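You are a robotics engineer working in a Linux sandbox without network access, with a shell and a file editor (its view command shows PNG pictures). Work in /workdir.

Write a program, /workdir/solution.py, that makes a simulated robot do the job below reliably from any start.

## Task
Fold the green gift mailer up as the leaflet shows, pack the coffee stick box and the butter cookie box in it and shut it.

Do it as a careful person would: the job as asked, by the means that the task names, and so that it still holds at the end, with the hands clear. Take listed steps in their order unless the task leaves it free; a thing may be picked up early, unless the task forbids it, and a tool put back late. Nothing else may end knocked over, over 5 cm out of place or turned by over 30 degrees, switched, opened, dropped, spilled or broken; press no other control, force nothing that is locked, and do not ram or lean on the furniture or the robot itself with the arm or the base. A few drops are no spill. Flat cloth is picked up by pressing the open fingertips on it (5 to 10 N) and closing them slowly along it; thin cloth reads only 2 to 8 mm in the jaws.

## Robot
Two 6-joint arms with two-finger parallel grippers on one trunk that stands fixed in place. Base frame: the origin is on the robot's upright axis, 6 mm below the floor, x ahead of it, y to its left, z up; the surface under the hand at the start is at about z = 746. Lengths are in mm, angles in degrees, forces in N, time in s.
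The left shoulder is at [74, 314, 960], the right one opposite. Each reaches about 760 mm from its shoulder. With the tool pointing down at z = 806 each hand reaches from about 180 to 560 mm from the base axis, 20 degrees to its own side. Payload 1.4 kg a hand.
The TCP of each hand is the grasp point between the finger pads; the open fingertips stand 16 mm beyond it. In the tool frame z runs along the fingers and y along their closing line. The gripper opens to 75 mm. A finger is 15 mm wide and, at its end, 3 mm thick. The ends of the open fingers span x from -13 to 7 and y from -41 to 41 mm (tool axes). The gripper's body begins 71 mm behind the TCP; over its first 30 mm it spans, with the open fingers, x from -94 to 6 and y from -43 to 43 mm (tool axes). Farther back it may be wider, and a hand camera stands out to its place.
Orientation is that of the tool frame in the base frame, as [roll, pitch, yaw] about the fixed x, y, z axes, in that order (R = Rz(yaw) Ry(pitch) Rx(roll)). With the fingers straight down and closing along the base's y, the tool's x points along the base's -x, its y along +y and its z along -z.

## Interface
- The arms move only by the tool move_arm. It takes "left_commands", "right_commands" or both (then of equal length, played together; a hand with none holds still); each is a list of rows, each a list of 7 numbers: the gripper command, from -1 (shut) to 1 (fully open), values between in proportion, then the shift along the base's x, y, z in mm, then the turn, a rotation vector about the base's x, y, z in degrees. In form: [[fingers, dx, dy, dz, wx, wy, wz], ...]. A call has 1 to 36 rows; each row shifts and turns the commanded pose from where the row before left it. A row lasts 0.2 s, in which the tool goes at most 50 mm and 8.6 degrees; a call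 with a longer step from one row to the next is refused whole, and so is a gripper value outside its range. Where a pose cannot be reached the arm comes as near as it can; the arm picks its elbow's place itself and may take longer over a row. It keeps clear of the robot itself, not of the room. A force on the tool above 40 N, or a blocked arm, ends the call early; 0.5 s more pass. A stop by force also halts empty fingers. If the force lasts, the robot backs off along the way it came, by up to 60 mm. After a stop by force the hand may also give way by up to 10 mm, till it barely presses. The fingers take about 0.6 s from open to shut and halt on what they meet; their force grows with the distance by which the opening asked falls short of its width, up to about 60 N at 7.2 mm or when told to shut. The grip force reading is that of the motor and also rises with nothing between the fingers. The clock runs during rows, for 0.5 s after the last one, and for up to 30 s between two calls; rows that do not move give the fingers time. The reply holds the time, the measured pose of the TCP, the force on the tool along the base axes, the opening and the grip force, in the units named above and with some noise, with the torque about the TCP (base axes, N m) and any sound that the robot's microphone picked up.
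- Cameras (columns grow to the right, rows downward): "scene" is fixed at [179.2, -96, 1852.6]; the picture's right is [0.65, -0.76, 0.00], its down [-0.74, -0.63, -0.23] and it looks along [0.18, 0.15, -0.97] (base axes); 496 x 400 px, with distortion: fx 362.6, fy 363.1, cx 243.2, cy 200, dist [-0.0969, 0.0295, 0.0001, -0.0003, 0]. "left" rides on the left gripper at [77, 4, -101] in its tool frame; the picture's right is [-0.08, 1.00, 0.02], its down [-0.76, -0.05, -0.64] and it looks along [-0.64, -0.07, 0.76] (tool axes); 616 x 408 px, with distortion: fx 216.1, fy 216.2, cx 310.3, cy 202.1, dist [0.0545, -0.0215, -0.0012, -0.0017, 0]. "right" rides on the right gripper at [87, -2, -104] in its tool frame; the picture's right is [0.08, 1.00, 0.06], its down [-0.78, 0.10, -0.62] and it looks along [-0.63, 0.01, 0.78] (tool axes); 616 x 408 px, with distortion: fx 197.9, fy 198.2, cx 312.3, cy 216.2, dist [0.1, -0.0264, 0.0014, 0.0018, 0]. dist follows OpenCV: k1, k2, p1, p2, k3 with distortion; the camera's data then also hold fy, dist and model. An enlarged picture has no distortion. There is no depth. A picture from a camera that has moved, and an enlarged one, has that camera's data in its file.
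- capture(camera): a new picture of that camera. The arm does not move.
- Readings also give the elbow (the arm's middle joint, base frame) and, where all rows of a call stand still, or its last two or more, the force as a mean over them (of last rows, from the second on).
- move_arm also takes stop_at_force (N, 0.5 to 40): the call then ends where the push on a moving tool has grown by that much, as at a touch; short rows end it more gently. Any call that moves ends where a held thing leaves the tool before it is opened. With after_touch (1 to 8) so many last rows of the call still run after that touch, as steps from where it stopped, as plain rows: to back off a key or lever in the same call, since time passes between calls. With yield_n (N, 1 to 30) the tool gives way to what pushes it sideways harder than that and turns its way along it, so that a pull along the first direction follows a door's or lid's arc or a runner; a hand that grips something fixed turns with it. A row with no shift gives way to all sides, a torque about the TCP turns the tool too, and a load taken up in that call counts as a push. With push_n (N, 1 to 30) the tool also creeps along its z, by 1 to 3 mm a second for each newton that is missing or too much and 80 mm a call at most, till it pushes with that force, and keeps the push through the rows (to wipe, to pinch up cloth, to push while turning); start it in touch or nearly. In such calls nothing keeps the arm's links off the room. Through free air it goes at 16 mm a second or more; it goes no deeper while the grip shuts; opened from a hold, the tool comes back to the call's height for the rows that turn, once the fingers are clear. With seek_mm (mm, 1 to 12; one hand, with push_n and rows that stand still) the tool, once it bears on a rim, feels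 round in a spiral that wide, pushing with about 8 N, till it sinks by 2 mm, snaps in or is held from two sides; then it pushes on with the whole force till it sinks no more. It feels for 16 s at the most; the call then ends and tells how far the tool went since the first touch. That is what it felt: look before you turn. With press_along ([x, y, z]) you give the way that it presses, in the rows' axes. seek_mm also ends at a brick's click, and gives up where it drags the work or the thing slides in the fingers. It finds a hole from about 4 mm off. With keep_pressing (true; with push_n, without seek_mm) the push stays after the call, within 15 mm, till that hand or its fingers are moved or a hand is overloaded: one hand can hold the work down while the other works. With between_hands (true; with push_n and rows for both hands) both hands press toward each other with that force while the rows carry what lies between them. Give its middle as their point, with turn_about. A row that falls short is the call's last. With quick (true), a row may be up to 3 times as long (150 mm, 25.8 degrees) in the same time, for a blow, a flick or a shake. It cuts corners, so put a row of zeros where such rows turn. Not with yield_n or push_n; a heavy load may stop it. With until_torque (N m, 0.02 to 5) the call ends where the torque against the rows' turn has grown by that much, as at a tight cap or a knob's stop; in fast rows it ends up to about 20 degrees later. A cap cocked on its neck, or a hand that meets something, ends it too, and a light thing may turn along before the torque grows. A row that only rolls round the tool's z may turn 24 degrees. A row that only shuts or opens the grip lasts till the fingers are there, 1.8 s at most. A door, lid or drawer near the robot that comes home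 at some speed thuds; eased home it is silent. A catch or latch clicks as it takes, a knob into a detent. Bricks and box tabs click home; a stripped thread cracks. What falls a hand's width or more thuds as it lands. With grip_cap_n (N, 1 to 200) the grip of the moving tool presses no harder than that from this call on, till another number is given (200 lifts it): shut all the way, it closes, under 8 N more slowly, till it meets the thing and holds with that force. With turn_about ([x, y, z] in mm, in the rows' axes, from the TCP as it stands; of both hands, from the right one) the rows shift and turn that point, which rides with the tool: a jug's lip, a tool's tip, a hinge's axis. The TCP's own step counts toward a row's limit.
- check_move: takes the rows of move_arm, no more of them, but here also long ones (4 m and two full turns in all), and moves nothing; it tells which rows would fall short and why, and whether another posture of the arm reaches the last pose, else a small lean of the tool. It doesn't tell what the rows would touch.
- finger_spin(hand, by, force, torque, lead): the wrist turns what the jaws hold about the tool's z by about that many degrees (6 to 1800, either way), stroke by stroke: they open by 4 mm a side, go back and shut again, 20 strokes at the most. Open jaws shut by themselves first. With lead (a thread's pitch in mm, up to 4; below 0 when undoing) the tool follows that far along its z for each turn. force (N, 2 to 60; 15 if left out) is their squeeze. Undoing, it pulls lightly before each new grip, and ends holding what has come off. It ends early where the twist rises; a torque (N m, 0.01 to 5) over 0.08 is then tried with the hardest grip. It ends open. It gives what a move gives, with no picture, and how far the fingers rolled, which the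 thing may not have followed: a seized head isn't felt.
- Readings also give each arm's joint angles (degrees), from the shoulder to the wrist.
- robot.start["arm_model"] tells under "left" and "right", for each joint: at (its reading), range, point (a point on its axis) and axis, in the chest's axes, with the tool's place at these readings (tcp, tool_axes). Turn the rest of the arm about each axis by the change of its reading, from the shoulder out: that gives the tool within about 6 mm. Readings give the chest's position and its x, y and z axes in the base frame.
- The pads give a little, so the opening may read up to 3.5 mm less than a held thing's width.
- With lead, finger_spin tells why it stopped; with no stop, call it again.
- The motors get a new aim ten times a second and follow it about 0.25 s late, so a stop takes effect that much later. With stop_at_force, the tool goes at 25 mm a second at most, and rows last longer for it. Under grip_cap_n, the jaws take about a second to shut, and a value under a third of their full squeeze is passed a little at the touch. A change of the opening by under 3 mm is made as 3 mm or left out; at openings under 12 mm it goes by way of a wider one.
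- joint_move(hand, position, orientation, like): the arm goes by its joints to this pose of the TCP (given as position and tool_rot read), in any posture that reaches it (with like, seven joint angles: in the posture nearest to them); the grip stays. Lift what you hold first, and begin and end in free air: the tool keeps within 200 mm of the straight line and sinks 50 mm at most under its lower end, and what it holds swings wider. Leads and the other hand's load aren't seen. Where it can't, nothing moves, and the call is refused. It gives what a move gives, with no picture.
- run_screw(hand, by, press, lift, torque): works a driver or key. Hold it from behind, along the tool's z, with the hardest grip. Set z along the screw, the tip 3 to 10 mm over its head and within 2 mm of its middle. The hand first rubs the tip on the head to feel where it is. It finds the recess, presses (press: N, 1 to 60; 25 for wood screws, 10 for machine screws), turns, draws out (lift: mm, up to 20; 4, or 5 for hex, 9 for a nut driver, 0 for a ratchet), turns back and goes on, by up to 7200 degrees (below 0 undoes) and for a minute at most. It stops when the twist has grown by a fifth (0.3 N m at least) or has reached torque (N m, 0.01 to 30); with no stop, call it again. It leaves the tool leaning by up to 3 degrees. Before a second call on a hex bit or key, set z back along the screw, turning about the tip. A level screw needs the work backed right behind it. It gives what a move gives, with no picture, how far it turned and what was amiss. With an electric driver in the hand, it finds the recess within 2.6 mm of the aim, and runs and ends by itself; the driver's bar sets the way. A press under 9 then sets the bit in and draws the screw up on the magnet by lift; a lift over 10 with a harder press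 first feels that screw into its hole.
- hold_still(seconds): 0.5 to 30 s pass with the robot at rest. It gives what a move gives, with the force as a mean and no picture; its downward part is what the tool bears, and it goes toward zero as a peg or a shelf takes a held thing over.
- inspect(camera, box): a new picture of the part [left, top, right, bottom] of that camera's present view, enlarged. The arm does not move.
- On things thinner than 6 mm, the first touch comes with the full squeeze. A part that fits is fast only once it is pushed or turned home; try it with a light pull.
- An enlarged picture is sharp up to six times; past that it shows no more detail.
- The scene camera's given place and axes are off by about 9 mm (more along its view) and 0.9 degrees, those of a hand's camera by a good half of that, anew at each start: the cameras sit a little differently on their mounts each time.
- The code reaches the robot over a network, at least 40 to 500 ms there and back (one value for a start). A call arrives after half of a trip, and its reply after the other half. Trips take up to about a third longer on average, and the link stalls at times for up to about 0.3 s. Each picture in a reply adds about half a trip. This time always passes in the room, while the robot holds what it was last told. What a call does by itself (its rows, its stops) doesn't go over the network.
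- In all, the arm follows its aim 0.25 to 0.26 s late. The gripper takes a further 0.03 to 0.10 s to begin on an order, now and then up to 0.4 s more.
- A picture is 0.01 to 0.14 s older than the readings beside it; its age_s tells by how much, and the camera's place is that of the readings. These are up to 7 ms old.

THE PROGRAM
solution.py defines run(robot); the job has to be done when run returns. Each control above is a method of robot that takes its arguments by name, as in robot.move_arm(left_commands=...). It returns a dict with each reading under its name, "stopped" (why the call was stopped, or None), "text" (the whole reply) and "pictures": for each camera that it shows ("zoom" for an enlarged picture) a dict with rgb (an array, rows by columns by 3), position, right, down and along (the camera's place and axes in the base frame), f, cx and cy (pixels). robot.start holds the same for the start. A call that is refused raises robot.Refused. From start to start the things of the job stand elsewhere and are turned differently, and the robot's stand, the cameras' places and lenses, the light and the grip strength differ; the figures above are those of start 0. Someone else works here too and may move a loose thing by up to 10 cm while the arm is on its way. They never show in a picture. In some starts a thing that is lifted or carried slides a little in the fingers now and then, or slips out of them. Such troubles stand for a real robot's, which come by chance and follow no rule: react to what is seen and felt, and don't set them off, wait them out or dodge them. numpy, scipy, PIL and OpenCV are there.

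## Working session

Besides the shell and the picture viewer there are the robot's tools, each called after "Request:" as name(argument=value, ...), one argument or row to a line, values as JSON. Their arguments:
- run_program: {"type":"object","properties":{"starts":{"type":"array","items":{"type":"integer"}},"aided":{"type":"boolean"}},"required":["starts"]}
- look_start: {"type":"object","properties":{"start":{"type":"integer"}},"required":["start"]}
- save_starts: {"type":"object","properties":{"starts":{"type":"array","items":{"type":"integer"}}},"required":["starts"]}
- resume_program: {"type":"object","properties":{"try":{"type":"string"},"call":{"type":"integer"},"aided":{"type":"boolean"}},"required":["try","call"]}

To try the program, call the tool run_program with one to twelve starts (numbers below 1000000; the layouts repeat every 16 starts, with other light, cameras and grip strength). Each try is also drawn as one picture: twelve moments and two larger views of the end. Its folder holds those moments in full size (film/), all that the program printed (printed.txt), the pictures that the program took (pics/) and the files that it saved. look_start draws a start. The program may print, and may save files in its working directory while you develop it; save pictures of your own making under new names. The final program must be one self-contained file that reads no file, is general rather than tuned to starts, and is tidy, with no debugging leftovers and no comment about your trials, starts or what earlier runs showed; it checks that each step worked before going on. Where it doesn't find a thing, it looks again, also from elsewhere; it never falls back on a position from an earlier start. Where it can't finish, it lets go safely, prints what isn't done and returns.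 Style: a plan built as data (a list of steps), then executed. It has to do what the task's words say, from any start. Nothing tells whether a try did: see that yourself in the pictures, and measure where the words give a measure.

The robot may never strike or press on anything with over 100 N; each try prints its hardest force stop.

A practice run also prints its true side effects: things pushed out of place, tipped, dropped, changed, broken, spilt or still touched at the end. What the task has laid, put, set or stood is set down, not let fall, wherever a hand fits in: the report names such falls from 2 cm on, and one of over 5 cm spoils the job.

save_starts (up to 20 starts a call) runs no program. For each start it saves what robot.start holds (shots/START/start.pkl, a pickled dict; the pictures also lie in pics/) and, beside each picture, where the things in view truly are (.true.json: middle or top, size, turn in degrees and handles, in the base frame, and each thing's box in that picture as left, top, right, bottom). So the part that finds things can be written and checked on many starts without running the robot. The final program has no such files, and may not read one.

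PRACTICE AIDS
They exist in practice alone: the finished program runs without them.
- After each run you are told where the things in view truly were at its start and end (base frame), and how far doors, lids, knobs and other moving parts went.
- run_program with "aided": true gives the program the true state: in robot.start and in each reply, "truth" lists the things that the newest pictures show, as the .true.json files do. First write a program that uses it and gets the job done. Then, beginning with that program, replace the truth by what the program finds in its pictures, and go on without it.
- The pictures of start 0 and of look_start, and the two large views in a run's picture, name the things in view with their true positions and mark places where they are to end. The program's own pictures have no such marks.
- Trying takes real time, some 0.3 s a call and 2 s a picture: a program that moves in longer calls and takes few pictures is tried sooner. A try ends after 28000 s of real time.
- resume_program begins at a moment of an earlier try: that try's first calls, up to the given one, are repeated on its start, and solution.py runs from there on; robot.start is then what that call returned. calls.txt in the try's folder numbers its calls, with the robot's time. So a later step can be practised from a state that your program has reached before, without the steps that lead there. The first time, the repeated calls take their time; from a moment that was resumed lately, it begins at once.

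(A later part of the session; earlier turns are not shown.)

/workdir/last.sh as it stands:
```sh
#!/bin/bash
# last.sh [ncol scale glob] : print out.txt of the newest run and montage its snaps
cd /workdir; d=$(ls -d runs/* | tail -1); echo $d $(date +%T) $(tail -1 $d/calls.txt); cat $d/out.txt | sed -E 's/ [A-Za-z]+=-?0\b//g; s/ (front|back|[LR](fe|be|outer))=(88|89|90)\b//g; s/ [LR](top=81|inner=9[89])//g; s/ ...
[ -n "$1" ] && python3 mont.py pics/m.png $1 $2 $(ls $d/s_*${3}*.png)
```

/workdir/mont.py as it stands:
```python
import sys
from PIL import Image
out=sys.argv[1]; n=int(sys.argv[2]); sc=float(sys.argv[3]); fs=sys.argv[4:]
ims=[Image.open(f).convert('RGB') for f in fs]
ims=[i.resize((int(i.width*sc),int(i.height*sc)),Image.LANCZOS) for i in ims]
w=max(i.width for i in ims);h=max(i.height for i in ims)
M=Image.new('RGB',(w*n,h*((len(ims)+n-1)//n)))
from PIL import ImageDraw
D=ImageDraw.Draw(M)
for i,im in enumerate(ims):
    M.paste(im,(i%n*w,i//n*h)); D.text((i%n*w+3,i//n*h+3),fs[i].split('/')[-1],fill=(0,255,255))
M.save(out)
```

```bash
cd /workdir && ./last.sh | grep -v '^ '
```

```text
runs/043_start15 17:02:34 972 1040.5 s capture
[7] pinched 2.1
[16] fol [64.5 10. 207.5] [-1.5 0.1 3.5] 0.5 0.0
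[17] fol [50.7 10. 206.8] [-0.9 -0.2 4. ] 2.22 0.0
[18] fol [40.7 10. 203.7] [0.3 -0.1 5.8] 4.1 0.0
[19] fol [31.9 10. 198.1] [6.5 -0.2 9.9] 4.61 0.0
[20] fol [31.9 10. 198.1] [4. 0.5 8.4] 5.59 0.0
[21] fol [31.9 10. 198.1] [0. 0.7 6. ] 6.32 0.0
[22] fol [24.8 10. 190.4] [6.7 0.9 4.5] 6.68 0.0
[23] fol [24.8 10. 190.4] [5.6 1.2 3.2] 7.34 0.0
[24] fol [20. 10. 181.2] [15.9 1.5 4.2] 7.85 0.0
[25] fol [17.7 10. 171. ] [26.3 3.2 5. ] 8.0 0.0
[26] fol [18.1 10. 160.5] [31. 5. 8.3] 8.0 0.0
[28] SNAP tuck [398.0, -11.0, 750.0] -86.0 0 lid=1 tuck=31 Rwing=1
[40] SNAP tuck [397.0, -10.0, 750.0] -86.0 0 lid=-1 tuck=15 Rwing=1
[44] fol [56.4 113.5 116. ] [0.4 0.4 -3.5] 0.5 49.9
[45] fol [44.8 112.4 116.1] [1.1 0.1 -3.6] 2.06 49.9
[46] fol [34.1 107.7 116.2] [-0.8 -0.1 -3.4] 3.3 49.9
[47] fol [25.4 100. 116.2] [-0.5 -0.3 -3.3] 3.21 49.9
[48] fol [19.6 89.9 116.3] [-1.4 -1.4 -3. ] 3.11 50.2
[49] fol [17.1 78.5 116.3] [0.1 -1.3 -1.8] 2.75 50.2
[50] fol [18.3 66.9 116.3] [0.9 0.9 -0.9] 2.41 50.2
[51] fol [23.1 56.3 116.3] [3.7 1.4 0.4] 2.57 44.5
[52] fol [30.9 47.6 116.2] [4.7 3.5 0.2] 2.32 31.7
[55] SNAP swung [397.0, -10.0, 750.0] -86.0 0 lid=-1 tuck=15 Lwing=154 Rwing=1
[58] SNAP wing [398.0, -10.0, 750.0] -87.0 0 lid=-1 tuck=15 Lwing=80 Rwing=1
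[64] fol [18.9 85.6 116.6] [2.4 0.2 -1.8] 0.5 50.2
[65] fol [17.8 75.2 116.6] [1.6 -2.3 0.5] 2.0 50.2
[66] fol [19.6 64.8 116.6] [3.1 -2.3 3.4] 2.58 50.2
[67] fol [24.4 55.3 116.5] [4.1 0.3 3. ] 1.67 44.5
[68] fol [31.5 47.6 116.4] [4.7 3.4 2.6] 1.13 32.8
[72] SNAP swung [398.0, -10.0, 750.0] -87.0 0 lid=-1 tuck=15 Lwing=172 Rwing=1
[75] SNAP wing [398.0, -9.0, 750.0] -87.0 0 lid=-1 tuck=15 Lwing=95 Rwing=1
[82] pinched 2.1
[92] fol [56.9 -113.5 116. ] [1.9 -0.2 -5.1] 0.5 50.2
[93] fol [45.4 -112.4 116.1] [-0.9 2.4 -4.4] 2.31 49.9
[94] fol [34.7 -107.7 116.3] [1.7 0.7 -4.3] 3.19 49.9
[95] fol [26.1 -99.9 116.4] [1.6 0.7 -4.4] 3.34 50.2
[96] fol [20.2 -89.8 116.5] [0.9 1.1 -3.6] 3.4 50.2
[97] fol [17.8 -78.5 116.6] [4.2 1.4 -1.8] 3.24 50.2
[98] fol [19. -66.9 116.6] [4.7 1. -1.2] 2.89 50.2
[99] fol [23.8 -56.3 116.5] [4.2 -1.6 -2. ] 2.24 44.2
[100] fol [31.6 -47.6 116.4] [4.8 -4. -1.7] 1.95 31.5
[103] SNAP swung [400.0, -9.0, 750.0] -87.0 0 tuck=14 Lwing=95 Rwing=152
[106] SNAP wing [400.0, -9.0, 750.0] -87.0 0 tuck=14 Lwing=95 Rwing=81
[113] fol [17.8 -84.8 115.9] [-2. -0.1 -0.9] 0.5 50.2
[114] fol [16.9 -74.5 115.9] [-0.1 1.8 0.4] 1.79 50.2
[115] fol [18.9 -64.4 115.9] [0.8 1.5 1.4] 2.62 50.2
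[116] fol [23.6 -55.2 115.9] [1.1 -0. 3.2] 2.18 43.2
[117] fol [30.6 -47.6 116. ] [2.7 -2.7 2.8] 2.02 31.2
[121] SNAP swung [400.0, -8.0, 750.0] -87.0 0 tuck=14 Lwing=95 Rtop=82 Rwing=170
[124] SNAP wing [400.0, -8.0, 750.0] -87.0 0 tuck=14 Lwing=95 Rtop=82 Rwing=92
[139] SNAP flaps [400.0, -8.0, 750.0] -87.0 0 tuck=14 Lwing=95 Rtop=82 Rwing=92
[139] CHECKPOINT wings call 139 time 1005.2 real 454
[152] fol [47.5 15. 200. ] [1.1 0.2 -0.3] 0.5 55.9
[154] fol [10. 15. 174.2] [12.3 0.4 2.6] 2.46 55.9
[155] fol [-4.9 15. 159.6] [16.2 1. 2.1] 4.15 55.9
[156] fol [-16.4 15. 146.7] [11.3 1.4 5.1] 4.35 56.2
[157] fol [-27. 15. 132.3] [5.6 3.2 3.5] 4.94 56.2
[158] fol [-34.7 15. 116.9] [23. 0.5 3.4] 5.47 55.9
[159] fol [-38.8 15. 102.7] [23.3 -3. 9.1] 2.66 55.9
[160] fol [-40.8 15. 92.3] [20.6 -3.3 10.3] 2.0 55.9
[163] SNAP entry [400.0, -8.0, 750.0] -87.0 0 back=91 lid=63 tuck=15 Lwing=95 Rtop=82 Rwing=92
[164] fol [-44. 15. 84.1] [35.5 -3.3 13.5] 5.5 55.9
[165] fol [-45.2 15. 77.3] [28.5 -6.7 15.5] 2.0 55.9
[166] fol [-46.5 15. 70.5] [25.6 -7.9 16.9] 2.0 55.9
[167] fol [-47.9 15. 65.3] [24.4 -8.3 17.1] 2.0 55.9
[170] SNAP in [400.0, -8.0, 750.0] -87.0 0 back=91 lid=78 tuck=15 Lwing=95 Rtop=82 Rwing=92
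[171] fol [2. 15. 82.9] [-8.1 0.9 -2.4] 3.5 55.9
[172] fol [0.7 15. 79.3] [-9.7 4.6 -5.1] 3.0 61.9
[173] fol [-0.7 15. 73.8] [-5. 3.7 0. ] 2.0 69.9
[174] fol [-1.5 15. 68.1] [-2.6 2.6 2.1] 1.88 73.8
[175] fol [-1.8 15. 63.4] [-2.5 2.8 4.6] 2.22 73.8
[178] SNAP down [400.0, -8.0, 750.0] -87.0 0 back=91 lid=88 tuck=15 Lwing=95 Rtop=82 Rwing=92
[183] SNAP released [400.0, -8.0, 750.0] -87.0 0 back=91 lid=66 tuck=15 Lwing=95 Rtop=82 Rwing=92
[183] CHECKPOINT shut call 183 time 1040.2 real 533
[183] END real 533
```

```bash
cd /workdir && wc -l dev/*.py && cat dev/base.py dev/vision.py
```

```text
  245 dev/arms.py
  111 dev/base.py
  177 dev/calib.py
   18 dev/dbg.py
  100 dev/devtools.py
   69 dev/dry.py
   24 dev/e1.py
   20 dev/e2.py
   16 dev/e3.py
   23 dev/e4.py
   33 dev/e5.py
   21 dev/e6.py
   16 dev/e7.py
    2 dev/e8.py
   14 dev/e9.py
  344 dev/fold.py
   11 dev/off.py
   14 dev/ov.py
   60 dev/simple.py
   50 dev/steps.py
  241 dev/vision.py
 1609 total
import math
import numpy as np
import cv2
from scipy.spatial.transform import Rotation as Rot

SIDES = ("left", "right")
X, Y, Z = np.eye(3)


def vec(*v):
    return np.array(v, float)


def sin(degrees):
    return math.sin(math.radians(degrees))


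def cos(degrees):
    return math.cos(math.radians(degrees))


def unit(v):
    v = np.asarray(v, float)
    return v / np.linalg.norm(v)


def cross(a, b):
    return np.array([a[1] * b[2] - a[2] * b[1], a[2] * b[0] - a[0] * b[2], a[0] * b[1] - a[1] * b[0]])


def turn(v):
    """Rotation matrix of a rotation vector in degrees."""
    return cv2.Rodrigues(np.radians(np.asarray(v, float)))[0]


def turn_of(R):
    """Rotation vector, in degrees, of a rotation matrix."""
    return np.degrees(Rot.from_matrix(R).as_rotvec())


def pose(R=None, p=(0, 0, 0)):
    T = np.eye(4)
    if R is not None:
        T[:3, :3] = R
    T[:3, 3] = p
    return T


def inv(T):
    return pose(T[:3, :3].T, -T[:3, :3].T @ T[:3, 3])


def apply(T, points):
    return np.asarray(points, float) @ T[:3, :3].T + T[:3, 3]


def about(point, axis, degrees):
    """The motion that turns about an axis through a point."""
    R = turn(np.asarray(axis, float) * degrees)
    return pose(R, np.asarray(point, float) - R @ np.asarray(point, float))


def axes(z, x):
    """Tool axes with the fingers along z and the camera's side toward x."""
    z = unit(z)
    x = unit(np.asarray(x, float) - z * np.dot(x, z))
    return np.column_stack([x, cross(z, x), z])


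class Chain:
    """Forward and inverse kinematics of one arm."""
    USED = [0, 1, 3, 4, 5, 6]

    def __init__(self, start, side):
        model = start["arm_model"][side]
        self.chest = pose(np.array(start["chest axes"], float).T, start["chest position"])
        self.at = np.array(model["at"])[self.USED]
        self.low, self.high = (np.array(model["range"])[self.USED] + (1, -1)).T
        self.point = np.array(model["point"])[self.USED]
        self.axis = np.array([unit(model["axis"][i]) for i in self.USED])
        self.tool = pose(Rot.from_matrix(np.array(model["tool_axes"]).T).as_matrix(), model["tcp"])

    def forward(self, q):
        """The tool's pose, and a point on each joint's axis and its direction."""
        T, points, directions = self.chest, [], []
        for point, axis, change in zip(self.point, self.axis, q - self.at):
            points.append(T[:3, :3] @ point + T[:3, 3])
            directions.append(T[:3, :3] @ axis)
            T = T @ about(point, axis, change)
        return T @ self.tool, np.array(points), np.array(directions)

    def jacobian(self, q):
        """The tool's pose and its change (mm, degrees) for a degree of each joint."""
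        T, points, directions = self.forward(q)
        return T, np.vstack([np.radians(np.cross(directions, T[:3, 3] - points)).T, directions.T])

    def solve(self, goal, q):
        """Joint angles near q for a pose, and by how much they miss it."""
        weight = vec(1, 1, 1, 3, 3, 3)
        for _ in range(40):
            T, J = self.jacobian(q)
            miss = np.r_[goal[:3, 3] - T[:3, 3], turn_of(goal[:3, :3] @ T[:3, :3].T)] * weight
            if np.linalg.norm(miss) < 0.05:
                break
            J = J * weight[:, None]
            step = np.linalg.solve(J.T @ J + 0.02 * np.eye(6), J.T @ miss)
            moved = np.clip(q + step * min(1, 25 / np.abs(step).max()), self.low, self.high)
            if np.abs(moved - q).max() < 1e-3:
                break
            q = moved
        return q, np.linalg.norm(miss)


# ---------------------------------------------------------------- the mailer's shape
# The mailer's frame lies in the middle plane of its floor: x toward the lid, y to the left, z up.

HALF = 1.5


class Panel:
    """A stiff piece of the blank: its outline, which of its edges are cut, and its crease."""

    def __init__(self, parent, pivot, axis, outline, creases, more_edges=()):
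        self.parent, self.pivot, self.axis = parent, vec(*pivot, 0), vec(*axis, 0)
        self.outline = np.array([(x, y, 0) for x, y in outline], float)
        ends = np.roll(self.outline, -1, 0)
        sense = np.sign(np.cross(self.outline, ends)[:, 2].sum())
        self.outward = np.array([sense * unit(cross(b - a, Z)) for a, b in zip(self.outline, ends)])
        self.limit = (self.outward * self.outline).sum(1)
        points, normals, cut = [], [], []
        for i, (a, b) in enumerate(zip(self.outline, ends)):
            count = int(np.linalg.norm(b - a) / 5)
            points += [a + (b - a) * (k + 0.5) / count for k in range(count)]
            normals += [self.outward[i]] * count
            cut += [i not in creases] * count
        self.points, self.normals, self.cut = np.array(points), np.array(normals), np.array(cut)


def make_panels():
    def both(half):
        return half + [(x, -y) for x, y in reversed(half)]

    panels = {
        "floor": Panel(None, (0, 0), (1, 0), both([(-54, 88), (54, 88)]), (0, 1, 2, 3)),
        "front": Panel("floor", (-54, 0), (0, 1), both([(-116.6, 85.2), (-54, 85.2)]), (0, 1, 2)),
        "back": Panel("floor", (54, 0), (0, -1), both([(54, 85.2), (117, 85.2)]), (0, 1, 2, 3)),
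        "lid": Panel("back", (117, 0), (0, -1), both([(117, 76.5), (221.4, 76.5)]), (0, 1, 2, 3)),
        "tuck": Panel("lid", (221.4, 0), (0, -1), both([(221.4, 72.2), (254, 72.2), (263, 70.4), (270.5, 65.5),
                                                       (275.5, 58), (277.3, 49.5)]), (11,)),
    }
    for side, s in zip(SIDES, (1, -1)):
        def add(name, parent, crease, outline, creases):
            panels[f"{side} {name}"] = Panel(parent, (0, s * crease), (s, 0), [(x, s * y) for x, y in outline], creases)

        ear = [(56.8, 85), (56.8, 130.5), (60.5, 134.3), (99, 134.3), (113, 110), (115, 85)]
        add("front ear", "front", 85, [(-x, y) for x, y in ear], (5,))
        add("back ear", "back", 85, ear, (5,))
        add("outer", "floor", 88, [(-55, 88), (-55, 151.2), (55, 151.2), (55, 88)], (1, 3))
        add("top", f"{side} outer", 151.2, [(-51.2, 151.2), (-51, 158.1), (51, 158.1), (51.2, 151.2)], (1, 3))
        add("inner", f"{side} top", 158.1, [(-51, 158.1), (-48, 218.2), (48, 218.2), (51, 158.1)], (3,))
        add("wing", "lid", 76.5, [(118.6, 76.5), (120.5, 86), (124.3, 95), (129.5, 103.3), (136.3, 111), (147, 120.5),
                                  (163, 130.3), (195, 130.3), (214.2, 76.5)], (8,))
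    return panels


PANELS = make_panels()
CREASES = [name for name in PANELS if name != "floor"]


def frames(place, angles):
    """For each panel, the pose that takes its points from the flat blank to where they are now."""
    found = {"floor": place}
    for name in CREASES:
        panel = PANELS[name]
        found[name] = found[panel.parent] @ about(panel.pivot, panel.axis, angles.get(name, 0.0))
    return found


def ancestors(name):
    return [] if name == "floor" else [name] + ancestors(PANELS[name].parent)


def hidden(eye, points, owner, placed):
    """Which points lie behind a panel other than their own."""
    covered = np.zeros(len(points), bool)
    for k, (name, panel) in enumerate(PANELS.items()):
        back = inv(placed[name])
        e, p = apply(back, eye), apply(back, points)
        crossing = (p[:, 2] * np.sign(e[2]) < -0.5) & (owner != k)
        hit = e + (p - e) * (e[2] / np.where(crossing, e[2] - p[:, 2], 1))[:, None]
        covered |= crossing & (hit @ panel.outward.T < panel.limit + 2).all(1)
    return covered


def hand_pieces(opening):
    """The hand as convex pieces, each given by its corners in the tool frame."""
    def block(xs, ys, zs):
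        return np.array([(x, y, z) for x in xs for y in ys for z in zs], float)

    pieces = [block((-93, 7), (-40, 40), (-86, -62)), block((-72, -15), (-29, 29), (-180, -86))]
    for s in (1, -1):
        def level(z, x, thickness):
            return block((x, 7), (s * opening / 2, s * (opening / 2 + thickness)), (z,))

        pieces.append(np.vstack([level(16, -5.5, 2.4), level(-10, -28, 7)]))
        pieces.append(np.vstack([level(-10, -28, 7), level(-45, -65, 20), level(-52, -65, 23)]))
        pieces.append(np.vstack([level(-45, -65, 20), level(-53, -92, 23), level(-66, -92, 23)]))
    return pieces


# ---------------------------------------------------------------- seeing

class View:
    """A picture with its lens; `place` is the camera's pose (x right, y down, z along its view)."""

    def __init__(self, picture):
        self.rgb = np.ascontiguousarray(picture["rgb"], np.uint8)
        self.smooth = cv2.GaussianBlur(self.rgb.astype(np.float32), (0, 0), 0.7)
        self.f = vec(picture["f"], picture.get("fy", picture["f"]))
        self.centre = vec(picture["cx"], picture["cy"]) - PIXEL_MIDDLE
        self.dist = np.array(picture.get("dist", np.zeros(5)), float)
        R = np.column_stack([picture["right"], picture["down"], picture["along"]])
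        self.given = pose(Rot.from_matrix(R).as_matrix(), picture["position"])
        self.place = self.given
        self.blocked = np.zeros(self.rgb.shape[:2], np.uint8)

    def lens(self, q):
        """Pixels of points in the camera's frame; those outside its view come out far off the picture."""
        xy = q[..., :2] / np.maximum(q[..., 2:], 1.0)
        x, y = xy[..., 0], xy[..., 1]
        r2 = np.minimum(x * x + y * y, self.widest())
        k1, k2, p1, p2, k3 = self.dist
        radial = 1 + r2 * (k1 + r2 * (k2 + r2 * k3))
        bent = np.stack([x * radial + 2 * p1 * x * y + p2 * (r2 + 2 * x * x),
                         y * radial + p1 * (r2 + 2 * y * y) + 2 * p2 * x * y], -1)
        return np.where((x * x + y * y < 25)[..., None], bent, np.clip(xy, -50, 50)) * self.f + self.centre

    def widest(self):
        return 1.15 * float(np.sum((np.maximum(self.centre, self.rgb.shape[1::-1] - self.centre) / self.f) ** 2))

    def project(self, points):
        return self.lens(apply(inv(self.place), points))

    def rays(self, pixels):
        """Directions, in the camera's frame, toward these pixels."""
        K = np.array([[self.f[0], 0, self.centre[0]], [0, self.f[1], self.centre[1]], [0, 0, 1]])
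        xy = cv2.undistortPoints(np.array(pixels, float).reshape(-1, 1, 2), K, self.dist).reshape(-1, 2)
        return np.column_stack([xy, np.ones(len(xy))])

    def inside(self, pixels, margin=2):
        return ((pixels >= margin) & (pixels <= vec(*self.rgb.shape[1::-1]) - 1 - margin)).all(-1)

    def block(self, pieces, margin):
        """Marks what these convex pieces cover as not to be looked at."""
        mask = np.zeros_like(self.blocked)
        for piece in pieces:
            q = apply(inv(self.place), piece)
            if (q[:, 2] > 10).sum() > 2:
                cv2.fillConvexPoly(mask, cv2.convexHull(np.round(self.lens(q[q[:, 2] > 10])).astype(np.int32)), 1)
        self.blocked |= cv2.dilate(mask, cv2.getStructuringElement(cv2.MORPH_ELLIPSE, (2 * margin + 1,) * 2))


PIXEL_MIDDLE = 0.5


def sample(image, pixels, how=cv2.INTER_LINEAR):
    pixels = np.asarray(pixels, np.float32)
    return cv2.remap(image, pixels[..., 0], pixels[..., 1], how, borderMode=cv2.BORDER_REPLICATE)


def greenness(rgb):
    r, g, b = (rgb[..., k] + 6.0 for k in range(3))
    return np.log(g) - 0.62 * np.log(r) - 0.38 * np.log(b)


GREEN = 0.2


def edge_matches(view, placed, reach):
    """Pairs the model's visible cut edges with edges of green card in the picture, up to `reach` pixels away.

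    Gives the points, their panels, the change of the pixel along the edge's normal for a shift of each point,
    and how far along that normal the picture's edge lies (nan where there is none)."""
    eye = view.place[:3, 3]
    points, outward, faces, owner = [], [], [], []
    for k, (name, panel) in enumerate(PANELS.items()):
        T = placed[name]
        points.append(apply(T, panel.points[panel.cut]))
        outward.append(panel.normals[panel.cut] @ T[:3, :3].T)
        faces.append(np.tile(T[:3, 2] * np.sign(T[:3, 2] @ (eye - T[:3, 3])), (panel.cut.sum(), 1)))
        owner += [k] * panel.cut.sum()
    points, outward, faces, owner = np.vstack(points), np.vstack(outward), np.vstack(faces), np.array(owner)
    toward = (eye - points) / np.linalg.norm(eye - points, axis=1)[:, None]
    near = points + HALF * faces
    rim = np.where(((outward * toward).sum(1) > 0)[:, None], points - HALF * faces, near)
    pixels = view.project(rim)
    keep = view.inside(pixels, 4) & ((faces * toward).sum(1) > 0.15) & ~hidden(eye, near, owner, placed)
    rim, near, outward, faces, owner, pixels = (a[keep] for a in (rim, near, outward, faces, owner, pixels))
    if not len(rim):
        return rim, owner, rim, np.zeros(0)
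    slope = np.stack([view.project(rim + 0.1 * e) - pixels for e in (X, Y, Z)], -1) / 0.1
    along = np.einsum("nij,nj->ni", slope, np.cross(outward, faces))
    normal = np.column_stack([along[:, 1], -along[:, 0]]) / np.linalg.norm(along, axis=1)[:, None]
    normal *= np.sign(np.einsum("ni,nij,nj->n", normal, slope, outward))[:, None]
    thickness = np.clip(np.round(((pixels - view.project(near)) * normal).sum(1)), 0, 10).astype(int)
    steps = np.arange(-reach - 16, reach + 6)
    lines = pixels[:, None] + steps[None, :, None] * normal[:, None]
    colours = sample(view.smooth, lines)
    free = (sample(view.blocked, lines, cv2.INTER_NEAREST) == 0) & view.inside(lines)
    green = greenness(colours)
    strength = np.zeros(green.shape)
    strength[:, 1:-1] = np.linalg.norm(colours[:, 2:] - colours[:, :-2], axis=2)
    at = np.arange(16, len(steps) - 5)
    rows = np.arange(len(rim))[:, None]
    within = np.minimum(green[rows, at - 3 - thickness[:, None]], green[rows, at - 5 - thickness[:, None]])
    beyond = np.maximum(green[:, at + 3], green[:, at + 5])
    good = ((within > GREEN) & (beyond < GREEN) & free[:, at - 3] & free[:, at + 3] & (strength[:, at] > 12)
            & (strength[:, at] >= strength[:, at - 1]) & (strength[:, at] > strength[:, at + 1]))
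    score = good * strength[:, at] * np.exp(-0.5 * (steps[at] / (0.6 * reach)) ** 2)
    best, rows = at[score.argmax(1)], rows[:, 0]
    a, b, c = (strength[rows, best + k] for k in (-1, 0, 1))
    offset = steps[best] + 0.5 * (a - c) / np.minimum(a - 2 * b + c, -1e-6)
    return rim, owner, np.einsum("ni,nij->nj", normal, slope), np.where(score.max(1) > 0, offset, np.nan)


def nudged(T, twist):
    """A pose shifted (mm) and turned about its own origin (degrees), along the base's axes."""
    return pose(turn(twist[3:]) @ T[:3, :3], T[:3, 3] + twist[:3])


def twist_between(a, b):
    return np.r_[b[:3, 3] - a[:3, 3], turn_of(b[:3, :3] @ a[:3, :3].T)]


def twist_rows(points, origin, gradient):
    return np.hstack([gradient, np.radians(np.cross(points - origin, gradient))])


def fit_camera(view, placed, spread, reaches=(30, 20, 12, 8, 5, 3, 3)):
    """Moves the camera till the model's edges lie on the picture's. Gives the share that fit, and the certainty."""
    prior, firm = view.place, np.diag(1 / np.asarray(spread, float) ** 2)
    for reach in reaches:
        points, _, gradient, offset = edge_matches(view, placed, reach)
        found = np.isfinite(offset)
        J, r = -twist_rows(points[found], view.place[:3, 3], gradient[found]), offset[found]
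        step = np.zeros(6)
        for _ in range(4):
            w = 1 / (1 + ((r - J @ step) / (0.25 * reach)) ** 2) ** 2
            certainty = (J.T * w) @ J
            step = np.linalg.solve(certainty + firm, (J.T * w) @ r + firm @ twist_between(view.place, prior))
        view.place = nudged(view.place, step)
    return (np.abs(r - J @ step) < 1).sum() / max(len(offset), 30), certainty
```

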